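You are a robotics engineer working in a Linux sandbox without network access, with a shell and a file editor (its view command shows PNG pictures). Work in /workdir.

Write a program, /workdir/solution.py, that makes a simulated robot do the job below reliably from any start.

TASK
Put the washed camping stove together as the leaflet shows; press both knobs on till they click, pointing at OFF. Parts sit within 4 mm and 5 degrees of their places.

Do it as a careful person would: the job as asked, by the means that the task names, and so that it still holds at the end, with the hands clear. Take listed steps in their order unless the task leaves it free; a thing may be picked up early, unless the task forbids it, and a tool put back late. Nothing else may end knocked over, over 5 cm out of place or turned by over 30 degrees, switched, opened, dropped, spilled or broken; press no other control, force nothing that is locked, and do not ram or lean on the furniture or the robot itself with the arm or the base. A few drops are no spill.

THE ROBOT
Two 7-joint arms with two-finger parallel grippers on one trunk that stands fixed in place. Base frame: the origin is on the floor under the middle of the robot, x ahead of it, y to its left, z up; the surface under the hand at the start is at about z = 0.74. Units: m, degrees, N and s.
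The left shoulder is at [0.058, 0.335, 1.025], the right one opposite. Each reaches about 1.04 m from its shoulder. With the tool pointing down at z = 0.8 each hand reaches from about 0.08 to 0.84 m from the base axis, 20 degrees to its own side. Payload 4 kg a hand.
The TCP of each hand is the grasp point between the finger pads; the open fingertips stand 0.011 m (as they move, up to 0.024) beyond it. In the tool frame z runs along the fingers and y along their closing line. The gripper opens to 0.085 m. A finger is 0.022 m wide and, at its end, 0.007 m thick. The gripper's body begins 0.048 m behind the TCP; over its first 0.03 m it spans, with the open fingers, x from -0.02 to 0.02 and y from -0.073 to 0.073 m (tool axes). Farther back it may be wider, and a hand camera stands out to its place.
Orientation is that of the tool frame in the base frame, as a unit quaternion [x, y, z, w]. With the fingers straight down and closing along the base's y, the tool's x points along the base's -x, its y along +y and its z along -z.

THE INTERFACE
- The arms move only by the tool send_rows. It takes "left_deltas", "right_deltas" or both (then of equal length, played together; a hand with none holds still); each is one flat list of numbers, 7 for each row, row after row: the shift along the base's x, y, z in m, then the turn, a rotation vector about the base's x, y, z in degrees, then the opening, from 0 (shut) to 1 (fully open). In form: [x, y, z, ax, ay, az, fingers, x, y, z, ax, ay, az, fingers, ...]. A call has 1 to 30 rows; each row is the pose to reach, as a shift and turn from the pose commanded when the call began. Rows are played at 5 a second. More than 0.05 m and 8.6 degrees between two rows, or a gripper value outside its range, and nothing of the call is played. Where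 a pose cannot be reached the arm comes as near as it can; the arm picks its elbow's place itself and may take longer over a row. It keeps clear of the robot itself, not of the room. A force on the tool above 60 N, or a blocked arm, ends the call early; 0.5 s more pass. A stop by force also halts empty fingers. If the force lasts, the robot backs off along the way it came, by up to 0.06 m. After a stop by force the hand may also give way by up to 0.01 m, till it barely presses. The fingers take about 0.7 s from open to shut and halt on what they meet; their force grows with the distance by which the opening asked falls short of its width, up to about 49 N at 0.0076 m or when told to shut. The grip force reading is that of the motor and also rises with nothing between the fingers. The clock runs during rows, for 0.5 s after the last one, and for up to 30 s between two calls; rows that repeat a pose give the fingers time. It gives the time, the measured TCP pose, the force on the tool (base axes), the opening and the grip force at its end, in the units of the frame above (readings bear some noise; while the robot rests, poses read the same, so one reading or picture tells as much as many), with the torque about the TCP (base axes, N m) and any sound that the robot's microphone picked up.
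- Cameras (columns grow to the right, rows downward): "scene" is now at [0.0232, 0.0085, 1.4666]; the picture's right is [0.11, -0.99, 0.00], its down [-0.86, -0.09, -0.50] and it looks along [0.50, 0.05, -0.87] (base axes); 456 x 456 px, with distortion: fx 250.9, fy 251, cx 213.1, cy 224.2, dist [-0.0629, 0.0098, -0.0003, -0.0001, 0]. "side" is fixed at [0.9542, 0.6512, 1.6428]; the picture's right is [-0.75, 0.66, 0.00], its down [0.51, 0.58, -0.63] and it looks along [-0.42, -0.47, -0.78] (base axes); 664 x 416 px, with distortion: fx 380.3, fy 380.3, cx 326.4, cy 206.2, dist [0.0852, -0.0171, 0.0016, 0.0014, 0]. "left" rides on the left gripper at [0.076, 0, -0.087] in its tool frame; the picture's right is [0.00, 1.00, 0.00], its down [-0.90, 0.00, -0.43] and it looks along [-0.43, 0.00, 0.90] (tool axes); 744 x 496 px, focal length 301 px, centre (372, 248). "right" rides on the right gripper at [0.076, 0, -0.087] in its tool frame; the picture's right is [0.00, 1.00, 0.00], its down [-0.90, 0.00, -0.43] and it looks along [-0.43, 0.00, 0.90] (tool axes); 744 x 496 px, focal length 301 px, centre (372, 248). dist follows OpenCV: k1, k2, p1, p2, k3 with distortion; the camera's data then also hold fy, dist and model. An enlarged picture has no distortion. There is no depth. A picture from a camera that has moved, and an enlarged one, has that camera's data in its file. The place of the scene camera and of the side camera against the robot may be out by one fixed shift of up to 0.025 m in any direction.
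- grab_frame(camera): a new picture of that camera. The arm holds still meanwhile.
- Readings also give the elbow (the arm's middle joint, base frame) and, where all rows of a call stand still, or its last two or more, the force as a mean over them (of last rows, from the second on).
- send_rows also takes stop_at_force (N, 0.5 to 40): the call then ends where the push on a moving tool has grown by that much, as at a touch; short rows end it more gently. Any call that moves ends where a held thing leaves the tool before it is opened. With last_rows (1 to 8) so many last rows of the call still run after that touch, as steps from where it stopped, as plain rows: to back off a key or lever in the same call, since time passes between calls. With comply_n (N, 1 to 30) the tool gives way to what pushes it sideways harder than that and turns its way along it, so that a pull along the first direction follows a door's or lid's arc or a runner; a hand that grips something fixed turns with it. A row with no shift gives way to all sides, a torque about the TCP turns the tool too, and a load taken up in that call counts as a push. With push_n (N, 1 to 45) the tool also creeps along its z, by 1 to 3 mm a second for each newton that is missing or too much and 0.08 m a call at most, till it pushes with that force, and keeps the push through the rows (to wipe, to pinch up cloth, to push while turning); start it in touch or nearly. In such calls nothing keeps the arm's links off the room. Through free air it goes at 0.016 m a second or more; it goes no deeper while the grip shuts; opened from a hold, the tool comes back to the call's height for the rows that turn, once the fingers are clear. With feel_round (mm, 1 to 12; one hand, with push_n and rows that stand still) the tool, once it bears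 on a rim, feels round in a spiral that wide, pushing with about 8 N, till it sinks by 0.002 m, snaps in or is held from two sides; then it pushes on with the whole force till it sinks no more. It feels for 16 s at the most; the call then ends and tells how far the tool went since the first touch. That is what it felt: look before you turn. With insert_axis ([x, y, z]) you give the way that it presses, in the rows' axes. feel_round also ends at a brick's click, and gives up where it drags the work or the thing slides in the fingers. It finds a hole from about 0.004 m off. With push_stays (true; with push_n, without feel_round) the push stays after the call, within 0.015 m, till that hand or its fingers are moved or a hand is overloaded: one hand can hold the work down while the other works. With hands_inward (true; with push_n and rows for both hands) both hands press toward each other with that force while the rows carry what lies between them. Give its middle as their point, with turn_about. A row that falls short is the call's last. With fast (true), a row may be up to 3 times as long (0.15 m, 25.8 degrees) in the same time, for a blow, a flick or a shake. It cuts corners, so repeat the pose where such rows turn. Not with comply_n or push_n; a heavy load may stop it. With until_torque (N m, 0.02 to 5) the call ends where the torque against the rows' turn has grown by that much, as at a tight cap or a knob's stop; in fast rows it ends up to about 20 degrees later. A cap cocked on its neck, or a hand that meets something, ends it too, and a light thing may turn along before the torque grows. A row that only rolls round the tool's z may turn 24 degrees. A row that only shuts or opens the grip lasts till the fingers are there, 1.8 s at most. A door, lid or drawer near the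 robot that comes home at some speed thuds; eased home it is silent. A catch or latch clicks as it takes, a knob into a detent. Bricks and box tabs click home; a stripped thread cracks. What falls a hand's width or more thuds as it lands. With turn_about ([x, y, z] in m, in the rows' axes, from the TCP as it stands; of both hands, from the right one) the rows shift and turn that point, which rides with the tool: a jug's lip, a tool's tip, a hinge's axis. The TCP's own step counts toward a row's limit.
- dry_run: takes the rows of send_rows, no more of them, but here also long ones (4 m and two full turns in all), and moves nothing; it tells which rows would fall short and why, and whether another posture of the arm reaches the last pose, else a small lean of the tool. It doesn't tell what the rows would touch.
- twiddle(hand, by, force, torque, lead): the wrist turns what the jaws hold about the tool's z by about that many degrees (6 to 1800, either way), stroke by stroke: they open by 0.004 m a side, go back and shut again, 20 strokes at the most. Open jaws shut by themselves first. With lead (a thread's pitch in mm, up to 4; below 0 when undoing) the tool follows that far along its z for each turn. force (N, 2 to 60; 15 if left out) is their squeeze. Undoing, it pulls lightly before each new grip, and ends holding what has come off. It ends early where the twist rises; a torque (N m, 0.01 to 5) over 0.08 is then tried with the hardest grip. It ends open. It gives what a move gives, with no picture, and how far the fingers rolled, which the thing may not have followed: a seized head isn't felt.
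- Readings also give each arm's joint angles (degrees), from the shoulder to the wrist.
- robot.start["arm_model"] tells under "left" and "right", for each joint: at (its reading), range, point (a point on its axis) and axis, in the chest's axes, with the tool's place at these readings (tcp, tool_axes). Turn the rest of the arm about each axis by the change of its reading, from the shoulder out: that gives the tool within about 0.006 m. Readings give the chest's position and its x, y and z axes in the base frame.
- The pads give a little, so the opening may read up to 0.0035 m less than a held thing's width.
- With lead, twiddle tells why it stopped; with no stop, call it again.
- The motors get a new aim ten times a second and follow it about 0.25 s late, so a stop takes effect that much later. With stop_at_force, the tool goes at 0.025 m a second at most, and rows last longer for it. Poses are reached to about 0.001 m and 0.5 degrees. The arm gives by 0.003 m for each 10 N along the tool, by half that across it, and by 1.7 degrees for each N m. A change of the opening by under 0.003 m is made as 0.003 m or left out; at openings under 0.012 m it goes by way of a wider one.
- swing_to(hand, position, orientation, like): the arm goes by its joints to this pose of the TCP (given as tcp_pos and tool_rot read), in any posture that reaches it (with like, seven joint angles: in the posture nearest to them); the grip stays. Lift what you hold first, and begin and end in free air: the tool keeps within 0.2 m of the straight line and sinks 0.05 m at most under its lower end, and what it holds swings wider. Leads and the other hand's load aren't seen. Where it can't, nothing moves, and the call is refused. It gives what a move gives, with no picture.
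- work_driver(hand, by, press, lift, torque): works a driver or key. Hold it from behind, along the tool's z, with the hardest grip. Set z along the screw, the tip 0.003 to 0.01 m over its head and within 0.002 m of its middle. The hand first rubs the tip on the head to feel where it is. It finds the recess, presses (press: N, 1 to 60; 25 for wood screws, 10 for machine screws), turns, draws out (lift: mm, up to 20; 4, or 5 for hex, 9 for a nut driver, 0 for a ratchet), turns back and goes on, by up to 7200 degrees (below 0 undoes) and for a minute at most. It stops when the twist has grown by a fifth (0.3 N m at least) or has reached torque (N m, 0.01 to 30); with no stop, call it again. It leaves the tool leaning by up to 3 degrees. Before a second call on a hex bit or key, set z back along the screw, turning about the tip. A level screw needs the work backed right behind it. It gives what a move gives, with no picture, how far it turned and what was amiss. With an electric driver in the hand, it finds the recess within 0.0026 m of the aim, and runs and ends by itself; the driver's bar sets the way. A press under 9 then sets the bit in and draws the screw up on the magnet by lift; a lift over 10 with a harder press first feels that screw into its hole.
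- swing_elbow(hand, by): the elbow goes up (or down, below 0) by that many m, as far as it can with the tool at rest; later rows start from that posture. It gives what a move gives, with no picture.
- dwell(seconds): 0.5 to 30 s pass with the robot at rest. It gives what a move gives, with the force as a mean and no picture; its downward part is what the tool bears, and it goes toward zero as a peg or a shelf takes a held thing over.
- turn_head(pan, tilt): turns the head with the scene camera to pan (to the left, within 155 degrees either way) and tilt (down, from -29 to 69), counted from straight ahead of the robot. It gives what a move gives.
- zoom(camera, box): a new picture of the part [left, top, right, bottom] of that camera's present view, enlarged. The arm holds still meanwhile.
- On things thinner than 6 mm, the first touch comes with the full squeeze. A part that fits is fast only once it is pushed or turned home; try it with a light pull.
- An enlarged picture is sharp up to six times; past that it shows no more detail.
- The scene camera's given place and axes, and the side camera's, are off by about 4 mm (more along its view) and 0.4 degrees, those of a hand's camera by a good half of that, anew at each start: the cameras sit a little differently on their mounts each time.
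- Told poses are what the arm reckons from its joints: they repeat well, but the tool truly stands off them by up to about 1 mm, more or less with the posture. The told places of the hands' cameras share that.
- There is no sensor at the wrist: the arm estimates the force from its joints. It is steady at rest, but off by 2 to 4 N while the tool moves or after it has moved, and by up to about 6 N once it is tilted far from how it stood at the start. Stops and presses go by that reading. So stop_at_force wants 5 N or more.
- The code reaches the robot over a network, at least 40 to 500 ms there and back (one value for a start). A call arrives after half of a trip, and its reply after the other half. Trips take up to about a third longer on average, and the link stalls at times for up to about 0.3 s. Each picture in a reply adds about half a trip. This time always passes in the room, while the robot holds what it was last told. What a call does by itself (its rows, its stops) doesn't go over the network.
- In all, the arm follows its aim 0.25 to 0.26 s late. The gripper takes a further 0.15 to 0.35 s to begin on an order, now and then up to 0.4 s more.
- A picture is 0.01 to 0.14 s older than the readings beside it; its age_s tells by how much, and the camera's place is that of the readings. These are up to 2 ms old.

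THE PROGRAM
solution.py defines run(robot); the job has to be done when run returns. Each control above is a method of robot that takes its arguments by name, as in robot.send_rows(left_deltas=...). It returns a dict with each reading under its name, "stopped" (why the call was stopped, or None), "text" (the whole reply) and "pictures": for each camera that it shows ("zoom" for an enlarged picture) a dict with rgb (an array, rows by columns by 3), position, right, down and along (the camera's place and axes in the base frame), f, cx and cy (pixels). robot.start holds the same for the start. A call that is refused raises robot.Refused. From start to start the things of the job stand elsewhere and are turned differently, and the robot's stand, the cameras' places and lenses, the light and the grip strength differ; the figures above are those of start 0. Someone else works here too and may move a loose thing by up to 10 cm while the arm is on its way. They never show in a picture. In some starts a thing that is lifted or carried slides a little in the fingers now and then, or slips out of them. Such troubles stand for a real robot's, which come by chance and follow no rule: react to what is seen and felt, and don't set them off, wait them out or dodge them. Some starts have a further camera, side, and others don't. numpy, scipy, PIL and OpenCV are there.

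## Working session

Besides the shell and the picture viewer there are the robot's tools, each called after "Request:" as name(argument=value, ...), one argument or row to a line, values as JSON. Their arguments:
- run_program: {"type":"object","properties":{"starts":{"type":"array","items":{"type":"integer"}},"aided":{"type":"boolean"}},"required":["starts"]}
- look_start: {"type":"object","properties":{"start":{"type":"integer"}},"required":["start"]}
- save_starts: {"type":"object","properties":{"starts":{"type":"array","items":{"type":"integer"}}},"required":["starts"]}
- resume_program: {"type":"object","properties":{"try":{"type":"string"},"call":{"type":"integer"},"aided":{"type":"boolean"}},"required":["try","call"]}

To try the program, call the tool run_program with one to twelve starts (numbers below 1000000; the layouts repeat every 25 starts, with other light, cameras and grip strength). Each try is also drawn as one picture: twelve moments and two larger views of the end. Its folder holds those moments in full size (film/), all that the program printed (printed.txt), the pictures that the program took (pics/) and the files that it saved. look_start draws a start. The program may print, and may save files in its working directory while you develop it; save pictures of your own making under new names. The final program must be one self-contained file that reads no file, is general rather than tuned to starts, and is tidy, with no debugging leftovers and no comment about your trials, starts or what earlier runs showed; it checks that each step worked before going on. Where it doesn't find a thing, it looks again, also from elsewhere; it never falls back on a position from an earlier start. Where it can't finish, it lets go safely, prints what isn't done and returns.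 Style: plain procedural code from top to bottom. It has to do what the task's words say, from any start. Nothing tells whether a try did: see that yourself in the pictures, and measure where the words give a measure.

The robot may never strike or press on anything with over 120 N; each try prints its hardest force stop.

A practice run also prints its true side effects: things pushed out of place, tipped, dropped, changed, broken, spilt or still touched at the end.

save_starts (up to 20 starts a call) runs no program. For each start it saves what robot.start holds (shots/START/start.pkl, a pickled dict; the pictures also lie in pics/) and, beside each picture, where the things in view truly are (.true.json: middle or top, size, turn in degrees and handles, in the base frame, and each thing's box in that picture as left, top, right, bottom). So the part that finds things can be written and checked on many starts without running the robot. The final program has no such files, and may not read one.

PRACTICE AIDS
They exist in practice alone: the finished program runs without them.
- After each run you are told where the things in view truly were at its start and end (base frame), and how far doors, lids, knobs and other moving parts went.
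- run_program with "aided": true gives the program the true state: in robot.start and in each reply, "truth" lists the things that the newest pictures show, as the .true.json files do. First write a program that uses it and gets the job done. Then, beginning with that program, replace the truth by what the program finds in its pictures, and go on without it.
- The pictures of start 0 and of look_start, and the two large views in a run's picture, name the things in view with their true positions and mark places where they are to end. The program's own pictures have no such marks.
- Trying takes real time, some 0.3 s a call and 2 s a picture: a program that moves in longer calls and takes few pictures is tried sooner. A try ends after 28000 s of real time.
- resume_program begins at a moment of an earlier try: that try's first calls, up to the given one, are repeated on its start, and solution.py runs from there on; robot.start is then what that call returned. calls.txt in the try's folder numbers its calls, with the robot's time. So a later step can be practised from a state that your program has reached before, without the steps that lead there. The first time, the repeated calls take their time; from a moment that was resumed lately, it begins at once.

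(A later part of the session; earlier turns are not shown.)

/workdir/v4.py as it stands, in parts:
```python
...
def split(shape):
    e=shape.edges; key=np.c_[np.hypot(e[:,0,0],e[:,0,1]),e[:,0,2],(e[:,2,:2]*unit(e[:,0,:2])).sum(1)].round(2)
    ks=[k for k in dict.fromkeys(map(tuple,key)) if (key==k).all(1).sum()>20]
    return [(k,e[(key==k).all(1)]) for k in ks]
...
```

View /workdir/runs/035_start322/film.png

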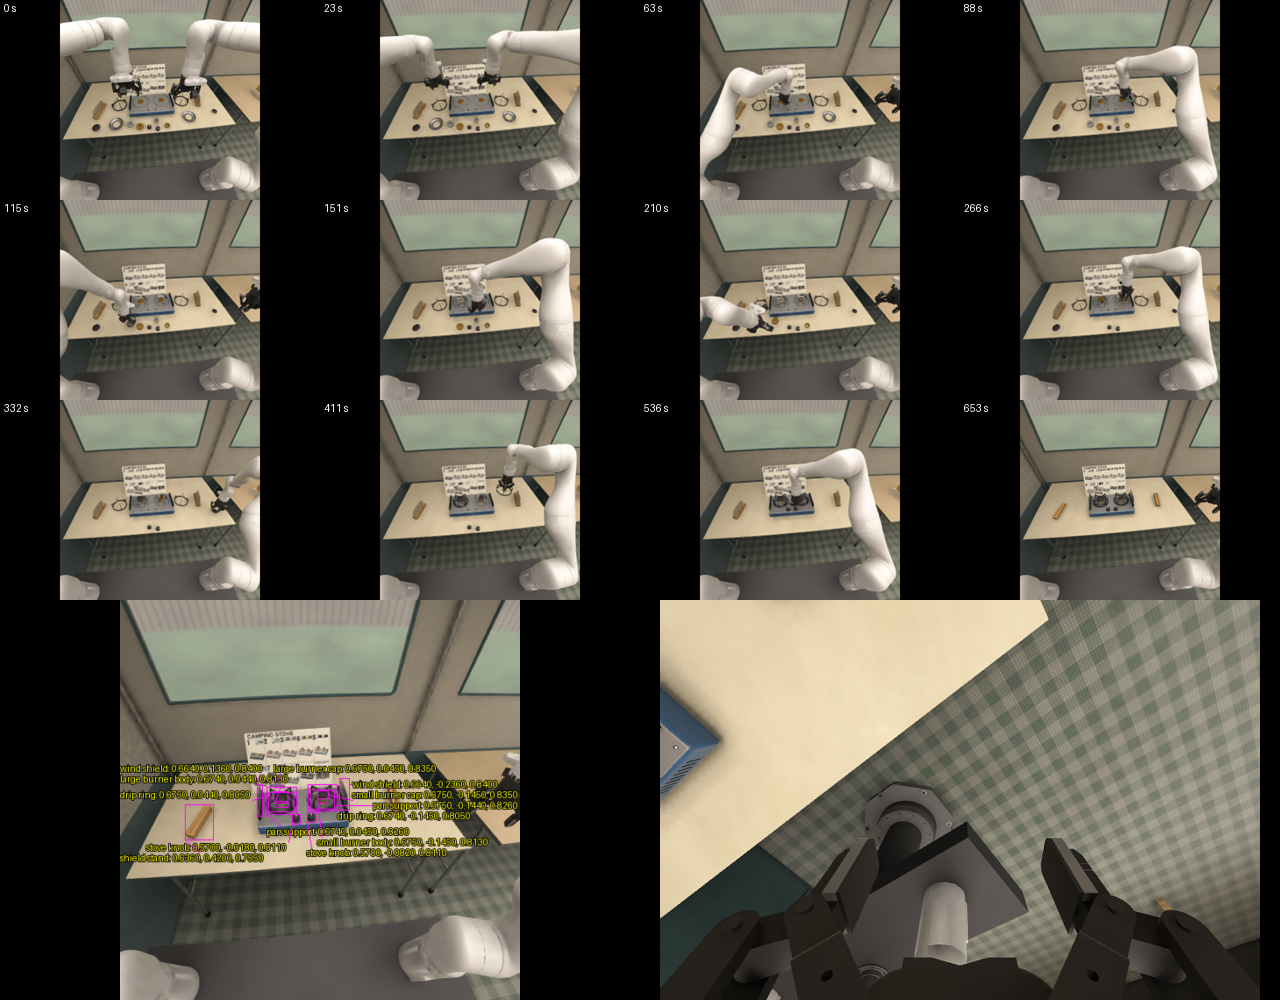

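Request:
run_program(
  starts=[424,425,426,427,428,429,430,431,432,433,434,435],
)

```text
start 424: the program ran to its end; ended at 553 s after 341 calls; force stops 0; side effects: none; picture: runs/036_start424/film.png
truly, at the start (base frame, m): drip ring middle [0.501, 0.392, 0.747], turned -9.0 degrees; large burner body middle [0.465, 0.197, 0.75], turned -123.0 degrees; large flame ring middle [0.411, -0.163, 0.748], turned 22.0 degrees; large burner cap middle [0.565, 0.526, 0.747], turned 148.0 degrees; pan support middle [0.714, 0.303, 0.768], turned 154.0 degrees; wind shield middle [0.674, 0.439, 0.786], turned -84.0 degrees; drip ring middle [0.53, -0.321, 0.747], turned -88.0 degrees; small burner body middle [0.427, -0.249, 0.75], turned -70.0 degrees; small flame ring middle [0.434, -0.028, 0.748], turned -1.0 degrees; small burner cap middle [0.458, -0.495, 0.747], turned 54.0 degrees; pan support middle [0.695, -0.3, 0.768], turned -70.0 degrees; wind shield middle [0.646, -0.44, 0.786], turned -99.0 degrees; stove knob middle [0.479, 0.103, 0.75], turned -93.0 degrees; stove knob middle [0.502, -0.094, 0.75], turned 66.0 degrees; camping stove middle [0.657, 0.0, 0.781], turned -90.0 degrees; shield stand middle [0.646, -0.44, 0.755], turned -99.0 degrees
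truly, at the end (base frame, m): drip ring middle [0.675, 0.094, 0.805], turned -29.0 degrees; large burner body middle [0.675, 0.095, 0.813], turned -123.0 degrees; large flame ring middle [0.675, 0.095, 0.825], turned 52.0 degrees; large burner cap middle [0.674, 0.095, 0.835], turned 108.0 degrees; pan support middle [0.676, 0.096, 0.826], turned 90.0 degrees; wind shield middle [0.663, 0.185, 0.84], turned -90.0 degrees; drip ring middle [0.674, -0.095, 0.805], turned -69.0 degrees; small burner body middle [0.675, -0.095, 0.813], turned -60.0 degrees; small flame ring middle [0.675, -0.095, 0.825], turned -23.0 degrees; small burner cap middle [0.676, -0.095, 0.835], turned 94.0 degrees; pan support middle [0.676, -0.094, 0.826], turned 0.0 degrees; wind shield middle [0.664, -0.186, 0.84], turned -90.0 degrees; stove knob middle [0.57, 0.032, 0.811], turned -90.0 degrees; stove knob middle [0.57, -0.032, 0.811], turned -90.0 degrees; shield stand middle [0.646, -0.439, 0.755], turned -100.0 degrees
The stove is put together.

start 425: the program ran to its end; ended at 750 s after 417 calls; force stops 0; side effects: none; picture: runs/036_start425/film.png
truly, at the start (base frame, m): drip ring middle [0.552, 0.363, 0.747], turned -95.0 degrees; large burner body middle [0.404, 0.31, 0.75], turned 148.0 degrees; large flame ring middle [0.458, 0.156, 0.748], turned -81.0 degrees; large burner cap middle [0.461, 0.53, 0.747], turned -128.0 degrees; pan support middle [0.717, 0.344, 0.768], turned -176.0 degrees; wind shield middle [0.75, 0.474, 0.786], turned -82.0 degrees; drip ring middle [0.498, -0.318, 0.747], turned -3.0 degrees; small burner body middle [0.479, -0.119, 0.75], turned -24.0 degrees; small flame ring middle [0.412, -0.05, 0.748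], turned -4.0 degrees; small burner cap middle [0.539, -0.437, 0.747], turned 28.0 degrees; pan support middle [0.695, -0.25, 0.768], turned -70.0 degrees; wind shield middle [0.792, -0.402, 0.786], turned -112.0 degrees; stove knob middle [0.444, 0.078, 0.75], turned -54.0 degrees; stove knob middle [0.492, 0.005, 0.75], turned -142.0 degrees; camping stove middle [0.658, 0.05, 0.781], turned -90.0 degrees; shield stand middle [0.75, 0.474, 0.755], turned -82.0 degrees
truly, at the end (base frame, m): drip ring middle [0.675, 0.144, 0.805], turned -115.0 degrees; large burner body middle [0.674, 0.144, 0.813], turned 127.0 degrees; large flame ring middle [0.675, 0.144, 0.825], turned -81.0 degrees; large burner cap middle [0.676, 0.144, 0.835], turned -178.0 degrees; pan support middle [0.676, 0.144, 0.826], turned 180.0 degrees; wind shield middle [0.665, 0.236, 0.84], turned -90.0 degrees; drip ring middle [0.674, -0.045, 0.805], turned 26.0 degrees; small burner body middle [0.675, -0.045, 0.813], turned -34.0 degrees; small flame ring middle [0.676, -0.045, 0.825], turned -34.0 degrees; small burner cap middle [0.676, -0.044, 0.835], turned 58.0 degrees; pan support middle [0.675, -0.045, 0.826], turned 0.0 degrees; wind shield middle [0.664, -0.136, 0.84], turned -90.0 degrees; stove knob middle [0.57, 0.082, 0.811], turned -90.0 degrees; stove knob middle [0.57, 0.018, 0.811], turned -90.0 degrees
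The knob (left): it is not where it was
The knob (left): it does not click
The stove is put together.

start 426: the program ran to its end; ended at 639 s after 343 calls; force stops 0; side effects: none; picture: runs/036_start426/film.png
truly, at the start (base frame, m): drip ring middle [0.632, 0.402, 0.747], turned -89.0 degrees; large burner body middle [0.563, 0.283, 0.75], turned -87.0 degrees; large flame ring middle [0.577, 0.206, 0.748], turned -94.0 degrees; large burner cap middle [0.613, 0.625, 0.747], turned -128.0 degrees; pan support middle [0.891, 0.411, 0.768], turned -10.0 degrees; wind shield middle [0.648, 0.493, 0.786], turned -90.0 degrees; drip ring middle [0.602, -0.218, 0.747], turned -77.0 degrees; small burner body middle [0.571, -0.082, 0.75], turned -50.0 degrees; small flame ring middle [0.524, 0.038, 0.748], turned 106.0 degrees; small burner cap middle [0.574, -0.387, 0.747], turned -180.0 degrees; pan support middle [0.795, -0.2, 0.768], turned -70.0 degrees; wind shield middle [0.749, -0.334, 0.786], turned -83.0 degrees; stove knob middle [0.607, 0.129, 0.75], turned 173.0 degrees; stove knob middle [0.59, 0.069, 0.75], turned -8.0 degrees; camping stove middle [0.758, 0.1, 0.781], turned -90.0 degrees
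truly, at the end (base frame, m): drip ring middle [0.775, 0.195, 0.805], turned -138.0 degrees; large burner body middle [0.774, 0.195, 0.813], turned -67.0 degrees; large flame ring middle [0.774, 0.195, 0.825], turned -94.0 degrees; large burner cap middle [0.775, 0.195, 0.835], turned -168.0 degrees; pan support middle [0.774, 0.196, 0.826], turned -90.0 degrees; wind shield middle [0.764, 0.287, 0.841], turned -90.0 degrees; drip ring middle [0.774, 0.004, 0.805], turned -118.0 degrees; small burner body middle [0.774, 0.005, 0.813], turned -20.0 degrees; small flame ring middle [0.773, 0.005, 0.825], turned 126.0 degrees; small burner cap middle [0.773, 0.006, 0.835], turned -136.0 degrees; pan support middle [0.774, 0.006, 0.826], turned 0.0 degrees; wind shield middle [0.765, -0.086, 0.84], turned -90.0 degrees; stove knob middle [0.67, 0.132, 0.811], turned -89.0 degrees; stove knob middle [0.67, 0.068, 0.811], turned -90.0 degrees; shield stand middle [0.648, 0.493, 0.755], turned -90.0 degrees
The small burner cap (right): it is not where it was
The stove is put together.

start 427: the program ran to its end; ended at 640 s after 343 calls; force stops 0; side effects: none; picture: runs/036_start427/film.png
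truly, at the start (base frame, m): drip ring middle [0.621, 0.336, 0.747], turned -92.0 degrees; large burner body middle [0.485, -0.112, 0.75], turned -101.0 degrees; large flame ring middle [0.41, 0.168, 0.748], turned 65.0 degrees; large burner cap middle [0.511, 0.463, 0.747], turned -69.0 degrees; pan support middle [0.789, 0.31, 0.768], turned -99.0 degrees; wind shield middle [0.657, 0.467, 0.786], turned -67.0 degrees; drip ring middle [0.524, -0.324, 0.747], turned -171.0 degrees; small burner body middle [0.434, -0.183, 0.75], turned -86.0 degrees; small flame ring middle [0.417, 0.015, 0.748], turned 122.0 degrees; small burner cap middle [0.517, -0.552, 0.747], turned 42.0 degrees; pan support middle [0.695, -0.3, 0.768], turned -70.0 degrees; wind shield middle [0.575, -0.455, 0.786], turned -102.0 degrees; stove knob middle [0.5, 0.056, 0.75], turned 123.0 degrees; stove knob middle [0.494, -0.041, 0.75], turned -63.0 degrees; camping stove middle [0.657, 0.0, 0.781], turned -90.0 degrees; shield stand middle [0.575, -0.455, 0.755], turned -102.0 degrees
truly, at the end (base frame, m): drip ring middle [0.674, 0.094, 0.805], turned -111.0 degrees; large burner body middle [0.675, 0.095, 0.813], turned -141.0 degrees; large flame ring middle [0.675, 0.095, 0.825], turned 65.0 degrees; large burner cap middle [0.675, 0.094, 0.835], turned -109.0 degrees; pan support middle [0.675, 0.095, 0.826], turned -180.0 degrees; wind shield middle [0.665, 0.186, 0.84], turned -90.0 degrees; drip ring middle [0.674, -0.095, 0.805], turned -151.0 degrees; small burner body middle [0.674, -0.095, 0.813], turned -86.0 degrees; small flame ring middle [0.675, -0.094, 0.825], turned 103.0 degrees; small burner cap middle [0.675, -0.094, 0.835], turned 92.0 degrees; pan support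 middle [0.675, -0.094, 0.826], turned 0.0 degrees; wind shield middle [0.664, -0.186, 0.84], turned -90.0 degrees; stove knob middle [0.57, 0.032, 0.811], turned -90.0 degrees; stove knob middle [0.57, -0.032, 0.811], turned -90.0 degrees; shield stand middle [0.575, -0.455, 0.755], turned -102.0 degrees
The stove is put together.

start 428: the program ran to its end; ended at 567 s after 344 calls; force stops 0; side effects: none; picture: runs/036_start428/film.png
truly, at the start (base frame, m): drip ring middle [0.556, 0.225, 0.747], turned -91.0 degrees; large burner body middle [0.515, 0.09, 0.75], turned -90.0 degrees; large flame ring middle [0.517, 0.011, 0.748], turned -106.0 degrees; large burner cap middle [0.488, 0.357, 0.747], turned -146.0 degrees; pan support middle [0.76, 0.197, 0.768], turned -167.0 degrees; wind shield middle [0.746, 0.358, 0.786], turned -66.0 degrees; drip ring middle [0.621, -0.437, 0.747], turned -28.0 degrees; small burner body middle [0.464, -0.356, 0.75], turned 111.0 degrees; small flame ring middle [0.536, -0.267, 0.748], turned -73.0 degrees; small burner cap middle [0.58, -0.577, 0.747], turned -149.0 degrees; pan support middle [0.837, -0.403, 0.768], turned 75.0 degrees; wind shield middle [0.776, -0.565, 0.786], turned -82.0 degrees; stove knob middle [0.493, -0.072, 0.75], turned 123.0 degrees; stove knob middle [0.554, -0.081, 0.75], turned -174.0 degrees; camping stove middle [0.707, -0.1, 0.781], turned -90.0 degrees
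truly, at the end (base frame, m): drip ring middle [0.724, -0.005, 0.805], turned -62.0 degrees; large burner body middle [0.724, -0.006, 0.813], turned -104.0 degrees; large flame ring middle [0.724, -0.006, 0.825], turned -126.0 degrees; large burner cap middle [0.725, -0.006, 0.835], turned -176.0 degrees; pan support middle [0.724, -0.005, 0.826], turned -180.0 degrees; wind shield middle [0.715, 0.086, 0.84], turned -90.0 degrees; drip ring middle [0.724, -0.194, 0.805], turned 2.0 degrees; small burner body middle [0.724, -0.195, 0.813], turned 121.0 degrees; small flame ring middle [0.725, -0.194, 0.825], turned -73.0 degrees; small burner cap middle [0.724, -0.194, 0.835], turned -109.0 degrees; pan support middle [0.725, -0.194, 0.826], turned 90.0 degrees; wind shield middle [0.714, -0.286, 0.84], turned -90.0 degrees; stove knob middle [0.62, -0.068, 0.811], turned -90.0 degrees; stove knob middle [0.62, -0.132, 0.811], turned -90.0 degrees
The large burner body (left): it is not where it was
The stove is put together.

start 429: the program ran to its end; ended at 635 s after 346 calls; force stops 0; side effects: none; picture: runs/036_start429/film.png
truly, at the start (base frame, m): drip ring middle [0.509, 0.323, 0.747], turned 13.0 degrees; large burner body middle [0.449, 0.183, 0.75], turned -88.0 degrees; large flame ring middle [0.471, 0.085, 0.748], turned 0.0 degrees; large burner cap middle [0.53, 0.527, 0.747], turned 150.0 degrees; pan support middle [0.695, 0.297, 0.768], turned 176.0 degrees; wind shield middle [0.67, 0.428, 0.786], turned -91.0 degrees; drip ring middle [0.568, -0.296, 0.747], turned -114.0 degrees; small burner body middle [0.436, -0.198, 0.75], turned -95.0 degrees; small flame ring middle [0.464, -0.125, 0.748],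 turned -111.0 degrees; small burner cap middle [0.432, -0.377, 0.747], turned 1.0 degrees; pan support middle [0.764, -0.304, 0.768], turned -93.0 degrees; wind shield middle [0.721, -0.458, 0.786], turned -110.0 degrees; stove knob middle [0.475, 0.014, 0.75], turned -62.0 degrees; stove knob middle [0.469, -0.057, 0.75], turned 30.0 degrees; camping stove middle [0.657, 0.0, 0.781], turned -90.0 degrees; shield stand middle [0.67, 0.428, 0.755], turned -91.0 degrees
truly, at the end (base frame, m): drip ring middle [0.674, 0.094, 0.805], turned -7.0 degrees; large burner body middle [0.675, 0.095, 0.813], turned -88.0 degrees; large flame ring middle [0.675, 0.094, 0.825], turned 10.0 degrees; large burner cap middle [0.675, 0.094, 0.835], turned 109.0 degrees; pan support middle [0.676, 0.094, 0.826], turned 90.0 degrees; wind shield middle [0.663, 0.186, 0.84], turned -90.0 degrees; drip ring middle [0.674, -0.094, 0.805], turned -115.0 degrees; small burner body middle [0.675, -0.095, 0.813], turned -95.0 degrees; small flame ring middle [0.675, -0.095, 0.825], turned -121.0 degrees; small burner cap middle [0.676, -0.094, 0.835], turned 31.0 degrees; pan support middle [0.676, -0.094, 0.826], turned -90.0 degrees; wind shield middle [0.664, -0.186, 0.84], turned -90.0 degrees; stove knob middle [0.57, 0.032, 0.811], turned -90.0 degrees; stove knob middle [0.57, -0.032, 0.811], turned -90.0 degrees
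The drip ring (left): it is not where it was
The stove is put together.

start 430: the program ran to its end; ended at 783 s after 404 calls; force stops 0; side effects: none; picture: runs/036_start430/film.png
truly, at the start (base frame, m): drip ring middle [0.419, 0.391, 0.747], turned 61.0 degrees; large burner body middle [0.472, 0.227, 0.75], turned -105.0 degrees; large flame ring middle [0.434, 0.061, 0.748], turned -85.0 degrees; large burner cap middle [0.57, 0.517, 0.747], turned -42.0 degrees; pan support middle [0.659, 0.252, 0.768], turned -111.0 degrees; wind shield middle [0.641, 0.395, 0.786], turned -90.0 degrees; drip ring middle [0.452, -0.347, 0.747], turned -64.0 degrees; small burner body middle [0.506, -0.596, 0.75], turned 152.0 degrees; small flame ring middle [0.4, -0.148, 0.748], turned -94.0 degrees; small burner cap middle [0.717, -0.564, 0.747], turned -9.0 degrees; pan support middle [0.645, -0.35, 0.768], turned -70.0 degrees; wind shield middle [0.582, -0.476, 0.786], turned -88.0 degrees; stove knob middle [0.396, -0.019, 0.75], turned 29.0 degrees; stove knob middle [0.432, -0.08, 0.75], turned -34.0 degrees; shield stand middle [0.641, 0.395, 0.755], turned -90.0 degrees; camping stove middle [0.607, -0.05, 0.781], turned -90.0 degrees
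truly, at the end (base frame, m): drip ring middle [0.625, 0.045, 0.805], turned 1.0 degrees; large burner body middle [0.624, 0.044, 0.813], turned -126.0 degrees; large flame ring middle [0.625, 0.044, 0.825], turned -85.0 degrees; large burner cap middle [0.625, 0.043, 0.835], turned -92.0 degrees; pan support middle [0.626, 0.044, 0.826], turned 180.0 degrees; wind shield middle [0.615, 0.136, 0.84], turned -90.0 degrees; drip ring middle [0.624, -0.145, 0.805], turned -45.0 degrees; small burner body middle [0.624, -0.145, 0.813], turned -158.0 degrees; small flame ring middle [0.624, -0.144, 0.825], turned -104.0 degrees; small burner cap middle [0.624, -0.144, 0.835], turned 31.0 degrees; pan support middle [0.624, -0.145, 0.826], turned 0.0 degrees; wind shield middle [0.614, -0.236, 0.84], turned -90.0 degrees; stove knob middle [0.52, -0.018, 0.811], turned -90.0 degrees; stove knob middle [0.52, -0.082, 0.811], turned -90.0 degrees; shield stand middle [0.582, -0.476, 0.755], turned -88.0 degrees
The knob (left): stopped in row 13 (right hand): the held thing left the tool; the commanded pose is now the measured one
The stove is put together.

start 431: the program ran to its end; ended at 582 s after 349 calls; force stops 0; side effects: none; picture: runs/036_start431/film.png
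truly, at the start (base frame, m): drip ring middle [0.485, 0.294, 0.747], turned -91.0 degrees; large burner body middle [0.489, 0.189, 0.75], turned -96.0 degrees; large flame ring middle [0.443, 0.104, 0.748], turned -90.0 degrees; large burner cap middle [0.491, 0.428, 0.747], turned -67.0 degrees; pan support middle [0.695, 0.3, 0.768], turned -110.0 degrees; wind shield middle [0.684, 0.458, 0.786], turned -93.0 degrees; drip ring middle [0.475, -0.281, 0.747], turned 14.0 degrees; small burner body middle [0.595, -0.481, 0.75], turned 95.0 degrees; small flame ring middle [0.488, -0.142, 0.748], turned 120.0 degrees; small burner cap middle [0.44, -0.442, 0.747], turned 137.0 degrees; pan support middle [0.695, -0.3, 0.768], turned -70.0 degrees; wind shield middle [0.754, -0.451, 0.786], turned -77.0 degrees; stove knob middle [0.467, 0.038, 0.75], turned 154.0 degrees; stove knob middle [0.498, -0.075, 0.75], turned -76.0 degrees; camping stove middle [0.657, 0.0, 0.781], turned -90.0 degrees; shield stand middle [0.684, 0.458, 0.755], turned -93.0 degrees
truly, at the end (base frame, m): drip ring middle [0.675, 0.094, 0.805], turned -91.0 degrees; large burner body middle [0.675, 0.095, 0.813], turned -95.0 degrees; large flame ring middle [0.675, 0.094, 0.825], turned -80.0 degrees; large burner cap middle [0.676, 0.094, 0.835], turned -98.0 degrees; pan support middle [0.675, 0.094, 0.826], turned 180.0 degrees; wind shield middle [0.664, 0.186, 0.84], turned -90.0 degrees; drip ring middle [0.674, -0.095, 0.805], turned 22.0 degrees; small burner body middle [0.675, -0.095, 0.813], turned 135.0 degrees; small flame ring middle [0.674, -0.095, 0.825], turned 120.0 degrees; small burner cap middle [0.674, -0.094, 0.835], turned 176.0 degrees; pan support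 middle [0.674, -0.095, 0.826], turned 0.0 degrees; wind shield middle [0.663, -0.186, 0.84], turned -90.0 degrees; stove knob middle [0.57, 0.032, 0.811], turned -90.0 degrees; stove knob middle [0.57, -0.032, 0.811], turned -90.0 degrees
The stove is put together.

start 432: the program ran to its end; ended at 533 s after 334 calls; force stops 0; side effects: none; picture: runs/036_start432/film.png
truly, at the start (base frame, m): drip ring middle [0.48, 0.343, 0.747], turned -109.0 degrees; large burner body middle [0.534, 0.154, 0.75], turned -88.0 degrees; large flame ring middle [0.473, 0.002, 0.748], turned -110.0 degrees; large burner cap middle [0.646, 0.434, 0.747], turned -135.0 degrees; pan support middle [0.695, 0.2, 0.768], turned -110.0 degrees; wind shield middle [0.655, 0.325, 0.786], turned -90.0 degrees; drip ring middle [0.531, -0.386, 0.747], turned -88.0 degrees; small burner body middle [0.423, -0.361, 0.75], turned 50.0 degrees; small flame ring middle [0.486, -0.278, 0.748], turned -98.0 degrees; small burner cap middle [0.411, -0.458, 0.747], turned -64.0 degrees; pan support middle [0.695, -0.4, 0.768], turned -70.0 degrees; wind shield middle [0.71, -0.56, 0.786], turned -70.0 degrees; stove knob middle [0.442, -0.077, 0.75], turned 99.0 degrees; stove knob middle [0.475, -0.184, 0.75], turned 145.0 degrees; camping stove middle [0.657, -0.1, 0.781], turned -90.0 degrees; shield stand middle [0.655, 0.325, 0.755], turned -90.0 degrees
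truly, at the end (base frame, m): drip ring middle [0.674, -0.006, 0.805], turned -160.0 degrees; large burner body middle [0.674, -0.005, 0.813], turned -98.0 degrees; large flame ring middle [0.674, -0.005, 0.825], turned -120.0 degrees; large burner cap middle [0.674, -0.005, 0.835], turned -174.0 degrees; pan support middle [0.675, -0.005, 0.826], turned -180.0 degrees; wind shield middle [0.664, 0.086, 0.84], turned -90.0 degrees; drip ring middle [0.674, -0.194, 0.805], turned -80.0 degrees; small burner body middle [0.674, -0.195, 0.813], turned 60.0 degrees; small flame ring middle [0.675, -0.194, 0.825], turned -96.0 degrees; small burner cap middle [0.675, -0.194, 0.835], turned -34.0 degrees; pan support middle [0.675, -0.195, 0.826], turned 0.0 degrees; wind shield middle [0.664, -0.286, 0.84], turned -90.0 degrees; stove knob middle [0.57, -0.068, 0.811], turned -90.0 degrees; stove knob middle [0.57, -0.132, 0.811], turned -90.0 degrees
The stove is put together.

start 433: the program ran to its end; ended at 527 s after 327 calls; force stops 0; side effects: none; picture: runs/036_start433/film.png
truly, at the start (base frame, m): drip ring middle [0.558, 0.352, 0.747], turned 77.0 degrees; large burner body middle [0.503, 0.237, 0.75], turned -97.0 degrees; large flame ring middle [0.494, 0.153, 0.748], turned -94.0 degrees; large burner cap middle [0.562, 0.6, 0.747], turned -86.0 degrees; pan support middle [0.798, 0.336, 0.768], turned -180.0 degrees; wind shield middle [0.63, 0.493, 0.786], turned -99.0 degrees; drip ring middle [0.517, -0.317, 0.747], turned 25.0 degrees; small burner body middle [0.585, -0.479, 0.75], turned 174.0 degrees; small flame ring middle [0.547, -0.141, 0.748], turned -128.0 degrees; small burner cap middle [0.464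, -0.155, 0.747], turned -76.0 degrees; pan support middle [0.742, -0.253, 0.768], turned -69.0 degrees; wind shield middle [0.705, -0.375, 0.786], turned -90.0 degrees; stove knob middle [0.528, 0.065, 0.75], turned -105.0 degrees; stove knob middle [0.523, 0.0, 0.75], turned 91.0 degrees; shield stand middle [0.63, 0.493, 0.755], turned -99.0 degrees; camping stove middle [0.708, 0.05, 0.781], turned -90.0 degrees
truly, at the end (base frame, m): drip ring middle [0.724, 0.145, 0.805], turned 48.0 degrees; large burner body middle [0.725, 0.145, 0.813], turned -107.0 degrees; large flame ring middle [0.725, 0.144, 0.825], turned -95.0 degrees; large burner cap middle [0.726, 0.144, 0.835], turned -136.0 degrees; pan support middle [0.725, 0.145, 0.826], turned 180.0 degrees; wind shield middle [0.715, 0.236, 0.84], turned -90.0 degrees; drip ring middle [0.723, -0.046, 0.805], turned 84.0 degrees; small burner body middle [0.724, -0.045, 0.813], turned -146.0 degrees; small flame ring middle [0.725, -0.044, 0.825], turned -128.0 degrees; small burner cap middle [0.725, -0.044, 0.835], turned -76.0 degrees; pan support middle [0.725, -0.046, 0.826], turned 0.0 degrees; wind shield middle [0.715, -0.136, 0.84], turned -90.0 degrees; stove knob middle [0.62, 0.082, 0.811], turned -90.0 degrees; stove knob middle [0.62, 0.018, 0.811], turned -90.0 degrees; shield stand middle [0.63, 0.493, 0.755], turned -99.0 degrees
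The stove is put together.

start 434: the program ran to its end; ended at 524 s after 328 calls; force stops 0; side effects: none; picture: runs/036_start434/film.png
truly, at the start (base frame, m): drip ring middle [0.555, 0.175, 0.747], turned -91.0 degrees; large burner body middle [0.403, 0.107, 0.75], turned 130.0 degrees; large flame ring middle [0.47, -0.007, 0.748], turned -81.0 degrees; large burner cap middle [0.602, 0.454, 0.747], turned -61.0 degrees; pan support middle [0.726, 0.207, 0.768], turned -97.0 degrees; wind shield middle [0.623, 0.328, 0.786], turned -93.0 degrees; drip ring middle [0.491, -0.389, 0.747], turned 103.0 degrees; small burner body middle [0.423, -0.276, 0.75], turned 153.0 degrees; small flame ring middle [0.471, -0.201, 0.748], turned -95.0 degrees; small burner cap middle [0.548, -0.505, 0.747], turned -59.0 degrees; pan support middle [0.695, -0.4, 0.768], turned -70.0 degrees; wind shield middle [0.72, -0.546, 0.786], turned -90.0 degrees; stove knob middle [0.457, -0.089, 0.75], turned 99.0 degrees; stove knob middle [0.426, -0.141, 0.75], turned 173.0 degrees; camping stove middle [0.657, -0.1, 0.781], turned -90.0 degrees; shield stand middle [0.623, 0.328, 0.755], turned -93.0 degrees
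truly, at the end (base frame, m): drip ring middle [0.674, -0.006, 0.805], turned -120.0 degrees; large burner body middle [0.675, -0.005, 0.813], turned 140.0 degrees; large flame ring middle [0.675, -0.005, 0.825], turned -91.0 degrees; large burner cap middle [0.676, -0.006, 0.835], turned -101.0 degrees; pan support middle [0.676, -0.006, 0.826], turned -90.0 degrees; wind shield middle [0.665, 0.086, 0.84], turned -90.0 degrees; drip ring middle [0.675, -0.195, 0.805], turned 114.0 degrees; small burner body middle [0.674, -0.195, 0.813], turned 153.0 degrees; small flame ring middle [0.675, -0.194, 0.825], turned -106.0 degrees; small burner cap middle [0.675, -0.194, 0.835], turned -29.0 degrees; pan support middle [0.675, -0.194, 0.826], turned 0.0 degrees; wind shield middle [0.664, -0.286, 0.84], turned -90.0 degrees; stove knob middle [0.57, -0.068, 0.811], turned -89.0 degrees; stove knob middle [0.57, -0.132, 0.811], turned -90.0 degrees
The stove is put together.

start 435: the program ran to its end; ended at 580 s after 347 calls; force stops 0; side effects: none; picture: runs/036_start435/film.png
truly, at the start (base frame, m): drip ring middle [0.589, 0.245, 0.747], turned -97.0 degrees; large burner body middle [0.523, 0.367, 0.75], turned -73.0 degrees; large flame ring middle [0.505, 0.07, 0.748], turned -126.0 degrees; large burner cap middle [0.573, 0.488, 0.747], turned -59.0 degrees; pan support middle [0.795, 0.27, 0.768], turned 175.0 degrees; wind shield middle [0.705, 0.375, 0.786], turned -90.0 degrees; drip ring middle [0.504, -0.371, 0.747], turned -92.0 degrees; small burner body middle [0.625, -0.541, 0.75], turned 16.0 degrees; small flame ring middle [0.547, -0.18, 0.748], turned -29.0 degrees; small burner cap middle [0.549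, -0.6, 0.747], turned -6.0 degrees; pan support middle [0.923, -0.357, 0.768], turned 167.0 degrees; wind shield middle [0.677, -0.429, 0.786], turned -111.0 degrees; stove knob middle [0.531, -0.034, 0.75], turned 106.0 degrees; stove knob middle [0.503, -0.104, 0.75], turned 43.0 degrees; camping stove middle [0.707, -0.05, 0.781], turned -90.0 degrees; shield stand middle [0.677, -0.429, 0.755], turned -111.0 degrees
truly, at the end (base frame, m): drip ring middle [0.724, 0.044, 0.805], turned -148.0 degrees; large burner body middle [0.724, 0.045, 0.813], turned -94.0 degrees; large flame ring middle [0.723, 0.045, 0.825], turned -115.0 degrees; large burner cap middle [0.723, 0.044, 0.835], turned -99.0 degrees; pan support middle [0.723, 0.044, 0.826], turned 90.0 degrees; wind shield middle [0.714, 0.136, 0.84], turned -90.0 degrees; drip ring middle [0.724, -0.144, 0.805], turned -61.0 degrees; small burner body middle [0.724, -0.145, 0.813], turned 56.0 degrees; small flame ring middle [0.725, -0.145, 0.825], turned -29.0 degrees; small burner cap middle [0.725, -0.145, 0.835], turned 45.0 degrees; pan support middle [0.725, -0.144, 0.826], turned -180.0 degrees; wind shield middle [0.715, -0.236, 0.84], turned -90.0 degrees; stove knob middle [0.62, -0.018, 0.811], turned -90.0 degrees; stove knob middle [0.62, -0.082, 0.811], turned -90.0 degrees
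The stove is put together.
```

```bash
cd /workdir; cmp solution.py solution_v35.py && echo same; R=runs/036_start425; cat $R/printed.txt; ls $R $R/film; ls $R/pics | wc -l; sed -n 225,335p $R/calls.txt | awk '{printf "%s:%s:%s ", $1,$2,substr($4,1,4)}'; echo; ls $R/pics | grep png | tail -50 | tr '\n' ' '; echo; grep -h "pressed" runs/034*/log.txt | head -30
```

```text
same
The knob (left): it is not where it was
The knob (left): it does not click
The stove is put together.
runs/036_start425:
calls.txt
film
film.png
pics
printed.txt
solution.py

runs/036_start425/film:
00_0s.png
01_25s.png
02_68s.png
03_90s.png
04_130s.png
05_166s.png
06_241s.png
07_302s.png
08_422s.png
09_522s.png
10_681s.png
11_750s.png
220
225:425.9:send 226:428.3:send 227:430.8:send 228:431.2:zoom 229:431.8:zoom 230:434.1:send 231:436.1:send 232:437.9:send 233:439.5:send 234:439.8:zoom 235:440.4:zoom 236:442.7:send 237:445.2:send 238:447.0:send 239:448.8:send 240:449.1:zoom 241:451.9:send 242:453.2:send 243:454.4:send 244:456.7:send 245:458.3:send 246:459.5:send 247:461.0:send 248:466.4:send 249:471.0:send 250:472.5:send 251:474.5:send 252:476.6:send 253:478.4:send 254:482.1:send 255:484.4:send 256:486.8:send 257:488.4:send 258:490.8:send 259:492.8:send 260:493.1:grab 261:495.4:send 262:495.8:grab 263:498.0:send 264:498.4:grab 265:504.6:send 266:505.0:grab 267:505.5:zoom 268:509.3:send 269:509.6:grab 270:510.1:zoom 271:510.8:zoom 272:513.6:send 273:515.7:send 274:516.0:zoom 275:518.2:send 276:520.0:send 277:522.5:send 278:526.1:send 279:526.7:zoom 280:527.2:zoom 281:529.6:send 282:531.8:send 283:533.7:send 284:535.5:send 285:535.8:zoom 286:538.7:send 287:541.0:send 288:542.2:send 289:543.4:send 290:544.6:send 291:545.8:send 292:547.0:send 293:548.2:send 294:549.5:send 295:550.7:send 296:551.9:send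 297:553.1:send 298:554.3:send 299:555.6:send 300:556.8:send 301:558.1:send 302:559.4:send 303:560.6:send 304:561.9:send 305:563.6:send 306:564.8:send 307:565.1:zoom 308:566.7:send 309:568.5:send 310:570.5:send 311:570.7:zoom 312:572.2:send 313:574.4:send 314:576.4:send 315:578.8:send 316:581.9:send 317:582.2:zoom 318:582.8:zoom 319:585.2:send 320:586.4:send 321:587.6:send 322:588.8:send 323:590.9:send 324:592.7:send 325:594.4:send 326:594.7:zoom 327:595.3:zoom 328:597.7:send 329:599.0:send 330:600.2:send 331:601.4:send 332:603.3:send 333:605.2:send 334:606.8:send 335:607.1:zoom 
253_left.png 255_left.png 258_right.png 259_zoom.png 263_zoom.png 268_zoom.png 269_zoom.png 274_zoom.png 275_zoom.png 281_zoom.png 302_left.png 304_left.png 307_left.png 309_left.png 310_zoom.png 312_left.png 313_zoom.png 314_zoom.png 317_zoom.png 323_zoom.png 324_zoom.png 329_zoom.png 352_zoom.png 356_zoom.png 363_zoom.png 364_zoom.png 372_zoom.png 373_zoom.png 381_zoom.png 382_zoom.png 388_zoom.png 389_zoom.png 396_zoom.png 416_zoom.png 419_zoom.png 424_zoom.png 432_zoom.png 436_zoom.png 442_zoom.png 452_zoom.png 455_left.png 456_zoom.png 457_zoom.png 458_zoom.png 459_zoom.png 462_right.png 463_zoom.png 464_zoom.png 465_zoom.png 466_zoom.png 
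  pressed [-8.2, 5.2, 32.6] [-0.3  0.1 -1.3]
  pressed [-10.7, 10.1, 42.8] [-0.   0.2 -1.1]
  pressed [-14.3, 3.6, 38.7] [ 0.3  0.2 -1.4]
  pressed [-9.5, 3.1, 25.9] [-0.2 -0.4 -1.4]
  pressed [-6.8, 4.4, 21.7] [ 0.2  0.8 -0.3]
  pressed [-11.0, -6.9, 33.3] [ 0.4  0.1 -1.2]
  pressed [-8.0, -5.8, 32.3] [ 0.2 -0.1 -1.6]
  pressed [-11.4, -4.7, 36.4] [-0.  -0.2 -1.6]
  pressed [-12.1, -6.5, 34.4] [ 0.6 -0.3 -1.3]
  pressed [-10.6, -5.0, 28.6] [-0.1 -0.3 -1.4]
  pressed [-7.6, 6.0, 28.3] [-0.2 -0.9 -1.1]
  pressed [-6.2, -4.2, 28.8] [ 0.5  0.2 -1.7]
  pressed [-8.5, 4.9, 25.8] [-0.4  0.  -1.6]
  pressed [-10.9, -6.4, 33.3] [ 0.3  0.5 -1.2]
  pressed [-4.9, 2.9, 21.8] [ 0.1 -0.3 -1.4]
  pressed [-11.2, -5.3, 42.0] [ 0.  -0.1 -1.4]
  pressed [-10.4, 6.9, 29.6] [ 0.2 -0.8 -1.6]
  pressed [-12.6, -8.1, 30.5] [-0.3 -0.4 -1.2]
  pressed [-15.2, 10.0, 37.5] [ 0.1  0.2 -1.1]
  pressed [-9.6, -4.7, 33.2] [-0.2  0.5 -0.9]
  pressed [-9.3, 3.2, 23.5] [-0.5 -0.8 -1.4]
  pressed [-8.9, -4.7, 25.2] [ 0.  -0.7 -1.4]
  pressed [-13.2, 7.0, 42.0] [-0.1 -0.2 -2.6]
  pressed [-11.8, -6.8, 38.8] [ 0.2 -0.3 -2. ]
```

```bash
cd /workdir; cat > solution.py <<'E'
def run(robot):
    for line in robot.start["text"].split("\n"):
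        if not line.startswith(("chest", "head")) and "elbow" not in line and "joint" not in line:
            print(line[:200])
E
```

```text
(no output)
```

Request:
resume_program(
  try="036_start425",
  call=244,
)

```text
start 425: the program ran to its end; ended at 457 s after 0 calls; force stops 0; side effects: stv knob1 is still touched; picture: runs/037_start425/film.png
truly, at the start (base frame, m): drip ring middle [0.552, 0.363, 0.747], turned -95.0 degrees; large burner body middle [0.404, 0.31, 0.75], turned 148.0 degrees; large flame ring middle [0.458, 0.156, 0.748], turned -81.0 degrees; large burner cap middle [0.461, 0.53, 0.747], turned -128.0 degrees; pan support middle [0.717, 0.344, 0.768], turned -176.0 degrees; wind shield middle [0.75, 0.474, 0.786], turned -82.0 degrees; drip ring middle [0.498, -0.318, 0.747], turned -3.0 degrees; small burner body middle [0.479, -0.119, 0.75], turned -24.0 degrees; small flame ring middle [0.412, -0.05, 0.748], turned -4.0 degrees; small burner cap middle [0.539, -0.437, 0.747], turned 28.0 degrees; pan support middle [0.695, -0.25, 0.768], turned -70.0 degrees; wind shield middle [0.792, -0.402, 0.786], turned -112.0 degrees; stove knob middle [0.444, 0.078, 0.75], turned -54.0 degrees; stove knob middle [0.492, 0.005, 0.75], turned -142.0 degrees; camping stove middle [0.658, 0.05, 0.781], turned -90.0 degrees; shield stand middle [0.75, 0.474, 0.755], turned -82.0 degrees
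truly, at the end (base frame, m): drip ring middle [0.675, 0.144, 0.805], turned -115.0 degrees; large burner body middle [0.674, 0.144, 0.813], turned 127.0 degrees; large flame ring middle [0.675, 0.144, 0.825], turned -81.0 degrees; large burner cap middle [0.675, 0.144, 0.835], turned -178.0 degrees; pan support middle [0.676, 0.144, 0.826], turned 180.0 degrees; wind shield middle [0.75, 0.474, 0.786], turned -82.0 degrees; drip ring middle [0.674, -0.045, 0.805], turned 26.0 degrees; small burner body middle [0.675, -0.045, 0.813], turned -34.0 degrees; small flame ring middle [0.676, -0.044, 0.825], turned -34.0 degrees; small burner cap middle [0.676, -0.044, 0.835], turned 58.0 degrees; pan support middle [0.675, -0.045, 0.826], turned 0.0 degrees; wind shield middle [0.792, -0.402, 0.786], turned -112.0 degrees; stove knob middle [0.57, 0.082, 0.812], turned -90.0 degrees; stove knob middle [0.492, 0.005, 0.75], turned -142.0 degrees; camping stove middle [0.658, 0.05, 0.781], turned -90.0 degrees; stove leaflet middle [0.916, 0.008, 0.873], turned -87.0 degrees
clock: 456.7
left_tcp_pos: [0.3292, 0.559, 1.0502]
left_tool_rot: [0.954, 0.299, 0.0, 0.0]
left_force: [1.1, 2.3, 1.1]
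left_torque: [-0.38, -0.14, -0.05]
left_grip_width: 0.0851
left_finger_force: 0.0
right_tcp_pos: [0.5725, 0.0822, 0.8466]
right_tool_rot: [0.944, 0.329, 0.0, -0.001]
right_force: [-0.9, 0.5, 5.4]
right_torque: [-0.32, -0.07, -0.07]
right_grip_width: 0.0
right_finger_force: 39.7
```

Request:
resume_program(
  try="036_start425",
  call=245,
)

```text
start 425: the program ran to its end; ended at 458 s after 0 calls; force stops 0; side effects: none; picture: runs/038_start425/film.png
truly, at the start (base frame, m): drip ring middle [0.552, 0.363, 0.747], turned -95.0 degrees; large burner body middle [0.404, 0.31, 0.75], turned 148.0 degrees; large flame ring middle [0.458, 0.156, 0.748], turned -81.0 degrees; large burner cap middle [0.461, 0.53, 0.747], turned -128.0 degrees; pan support middle [0.717, 0.344, 0.768], turned -176.0 degrees; wind shield middle [0.75, 0.474, 0.786], turned -82.0 degrees; drip ring middle [0.498, -0.318, 0.747], turned -3.0 degrees; small burner body middle [0.479, -0.119, 0.75], turned -24.0 degrees; small flame ring middle [0.412, -0.05, 0.748], turned -4.0 degrees; small burner cap middle [0.539, -0.437, 0.747], turned 28.0 degrees; pan support middle [0.695, -0.25, 0.768], turned -70.0 degrees; wind shield middle [0.792, -0.402, 0.786], turned -112.0 degrees; stove knob middle [0.444, 0.078, 0.75], turned -54.0 degrees; stove knob middle [0.492, 0.005, 0.75], turned -142.0 degrees; camping stove middle [0.658, 0.05, 0.781], turned -90.0 degrees; shield stand middle [0.75, 0.474, 0.755], turned -82.0 degrees
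truly, at the end (base frame, m): drip ring middle [0.675, 0.144, 0.805], turned -115.0 degrees; large burner body middle [0.674, 0.144, 0.813], turned 127.0 degrees; large flame ring middle [0.675, 0.144, 0.825], turned -81.0 degrees; large burner cap middle [0.675, 0.144, 0.835], turned -178.0 degrees; pan support middle [0.676, 0.144, 0.826], turned 180.0 degrees; wind shield middle [0.75, 0.474, 0.786], turned -82.0 degrees; drip ring middle [0.674, -0.045, 0.805], turned 26.0 degrees; small burner body middle [0.675, -0.045, 0.813], turned -34.0 degrees; small flame ring middle [0.676, -0.044, 0.825], turned -34.0 degrees; small burner cap middle [0.676, -0.044, 0.835], turned 58.0 degrees; pan support middle [0.675, -0.045, 0.826], turned 0.0 degrees; wind shield middle [0.792, -0.402, 0.786], turned -112.0 degrees; stove knob middle [0.57, 0.082, 0.812], turned -90.0 degrees; stove knob middle [0.492, 0.005, 0.75], turned -142.0 degrees; camping stove middle [0.658, 0.05, 0.781], turned -90.0 degrees; stove leaflet middle [0.916, 0.008, 0.873], turned -87.0 degrees
clock: 458.3
left_tcp_pos: [0.3294, 0.5591, 1.0501]
left_tool_rot: [0.954, 0.298, 0.0, 0.0]
left_force: [1.1, 2.4, 1.1]
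left_torque: [-0.41, -0.12, -0.04]
left_grip_width: 0.0851
left_finger_force: 0.0
right_tcp_pos: [0.5714, 0.0813, 0.9044]
right_tool_rot: [0.944, 0.329, -0.003, 0.0]
right_force: [-1.1, 1.8, -0.2]
right_torque: [-0.23, -0.18, -0.02]
right_grip_width: 0.0
right_finger_force: 39.9
```

```bash
cd /workdir; cat > solution.py <<'E'
def run(robot):
    def show(tag, r):
        print(tag, r.get("clock"), [round(1000 * v, 1) for v in r["right_tcp_pos"]], r["right_force"], r.get("stopped"), r.get("heard"))
    show("start", robot.start)
    r = robot.send_rows(right_deltas=[v for i in range(7) for v in (0, 0, -0.002 * (i + 1), 0, 0, 0, 0)], stop_at_force=6)
    show("feel", r)
    print([l for l in r["text"].split("\n") if not l.startswith(("left", "right", "chest", "head", "clock"))])
    for i in range(20):
        r = robot.send_rows(right_deltas=[0, 0, -0.0015, 0, 0, 0, 0] * 2)
        show(i, r)
        if r.get("heard") or r["stopped"] or r["right_force"][2] > 48:
            break
E
python3 - <<'E'
import glob,re
# number of press steps per knob in the unaided tries
for run in sorted(glob.glob('/workdir/runs/03[56]*')):
    L=[l.split() for l in open(run+'/calls.txt') if l[0].isdigit()]
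    t=[float(l[1]) for l in L]; n=0; out=[]
    for a,b,l in zip(t,t[1:],L[1:]):
        if l[3]=='send_rows' and b-a<1.75: n+=1
        else:
            if n>=4: out.append(n)
            n=0
    print(run[-3:],out,end='; ')
E
```

```text
312 [4, 4, 4, 18, 12]; 313 [4, 4, 18, 20]; 314 [20, 16]; 315 [4, 4, 5, 20, 20]; 316 [20, 20]; 317 [4, 20, 12]; 318 [21, 23]; 319 [6, 14, 21]; 320 [14, 17]; 321 [12, 14]; 322 [20, 13]; 323 [4, 17, 16]; 424 [6, 16, 18]; 425 [19, 16]; 426 [14, 16]; 427 [19, 14]; 428 [14, 20]; 429 [13, 18]; 430 [13, 14]; 431 [6, 21, 15]; 432 [4, 22, 16]; 433 [4, 4, 20, 14]; 434 [6, 4, 16, 11]; 435 [4, 4, 14, 15]; 
```

Request:
resume_program(
  try="036_start425",
  call=243,
)

```text
start 425: the program ran to its end; ended at 478 s after 18 calls; force stops 0; side effects: stv knob1 is still touched; picture: runs/039_start425/film.png
truly, at the start (base frame, m): drip ring middle [0.552, 0.363, 0.747], turned -95.0 degrees; large burner body middle [0.404, 0.31, 0.75], turned 148.0 degrees; large flame ring middle [0.458, 0.156, 0.748], turned -81.0 degrees; large burner cap middle [0.461, 0.53, 0.747], turned -128.0 degrees; pan support middle [0.717, 0.344, 0.768], turned -176.0 degrees; wind shield middle [0.75, 0.474, 0.786], turned -82.0 degrees; drip ring middle [0.498, -0.318, 0.747], turned -3.0 degrees; small burner body middle [0.479, -0.119, 0.75], turned -24.0 degrees; small flame ring middle [0.412, -0.05, 0.748], turned -4.0 degrees; small burner cap middle [0.539, -0.437, 0.747], turned 28.0 degrees; pan support middle [0.695, -0.25, 0.768], turned -70.0 degrees; wind shield middle [0.792, -0.402, 0.786], turned -112.0 degrees; stove knob middle [0.444, 0.078, 0.75], turned -54.0 degrees; stove knob middle [0.492, 0.005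, 0.75], turned -142.0 degrees; camping stove middle [0.658, 0.05, 0.781], turned -90.0 degrees; shield stand middle [0.75, 0.474, 0.755], turned -82.0 degrees
truly, at the end (base frame, m): drip ring middle [0.675, 0.144, 0.805], turned -115.0 degrees; large burner body middle [0.674, 0.144, 0.813], turned 127.0 degrees; large flame ring middle [0.675, 0.144, 0.825], turned -81.0 degrees; large burner cap middle [0.675, 0.144, 0.834], turned -178.0 degrees; pan support middle [0.676, 0.144, 0.826], turned 180.0 degrees; wind shield middle [0.75, 0.474, 0.786], turned -82.0 degrees; drip ring middle [0.674, -0.045, 0.805], turned 26.0 degrees; small burner body middle [0.675, -0.045, 0.813], turned -34.0 degrees; small flame ring middle [0.676, -0.044, 0.825], turned -34.0 degrees; small burner cap middle [0.676, -0.044, 0.834], turned 58.0 degrees; pan support middle [0.675, -0.045, 0.826], turned 0.0 degrees; wind shield middle [0.792, -0.402, 0.786], turned -112.0 degrees; stove knob middle [0.57, 0.082, 0.811], turned -90.0 degrees; stove knob middle [0.492, 0.005, 0.75], turned -142.0 degrees; camping stove middle [0.658, 0.05, 0.781], turned -90.0 degrees; stove leaflet middle [0.916, 0.008, 0.873], turned -87.0 degrees
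start 454.4 [571.9, 81.5, 855.3] [-1.5, 1.3, -0.3] None None
feel 456.7 [572.3, 82.3, 846.4] [-0.8, 0.7, 4.9] None None
[]
0 457.9 [572.3, 82.3, 846.4] [-1.2, 1.2, 7.4] None None
1 459.1 [572.3, 82.3, 846.3] [-1.5, 0.9, 8.7] None None
2 460.3 [572.3, 82.3, 846.3] [-2.2, 0.2, 11.3] None None
3 461.6 [572.3, 82.4, 846.3] [-2.8, -0.2, 12.7] None None
4 462.8 [572.3, 82.4, 846.3] [-3.6, -0.8, 15.3] None None
5 464.0 [572.3, 82.4, 846.2] [-4.0, -1.2, 16.7] None None
6 465.2 [572.3, 82.4, 846.2] [-4.9, -2.0, 19.4] None None
7 466.5 [572.3, 82.4, 846.2] [-5.4, -2.3, 20.7] None None
8 467.7 [572.3, 82.4, 846.2] [-6.2, -3.1, 23.3] None None
9 468.9 [572.3, 82.4, 846.2] [-6.5, -3.5, 24.7] None None
10 470.1 [572.3, 82.4, 846.1] [-7.4, -4.1, 27.3] None None
11 471.3 [572.3, 82.4, 846.1] [-7.9, -4.5, 28.7] None None
12 472.6 [572.3, 82.4, 846.1] [-8.6, -5.2, 31.3] None None
13 473.8 [572.3, 82.4, 846.1] [-9.1, -5.6, 32.7] None None
14 475.0 [572.3, 82.4, 846.0] [-10.0, -6.3, 35.4] None None
15 476.3 [572.3, 82.4, 846.0] [-10.3, -6.7, 36.6] None None
16 477.5 [572.1, 82.1, 845.3] [-11.5, -7.7, 37.9] None snap
```

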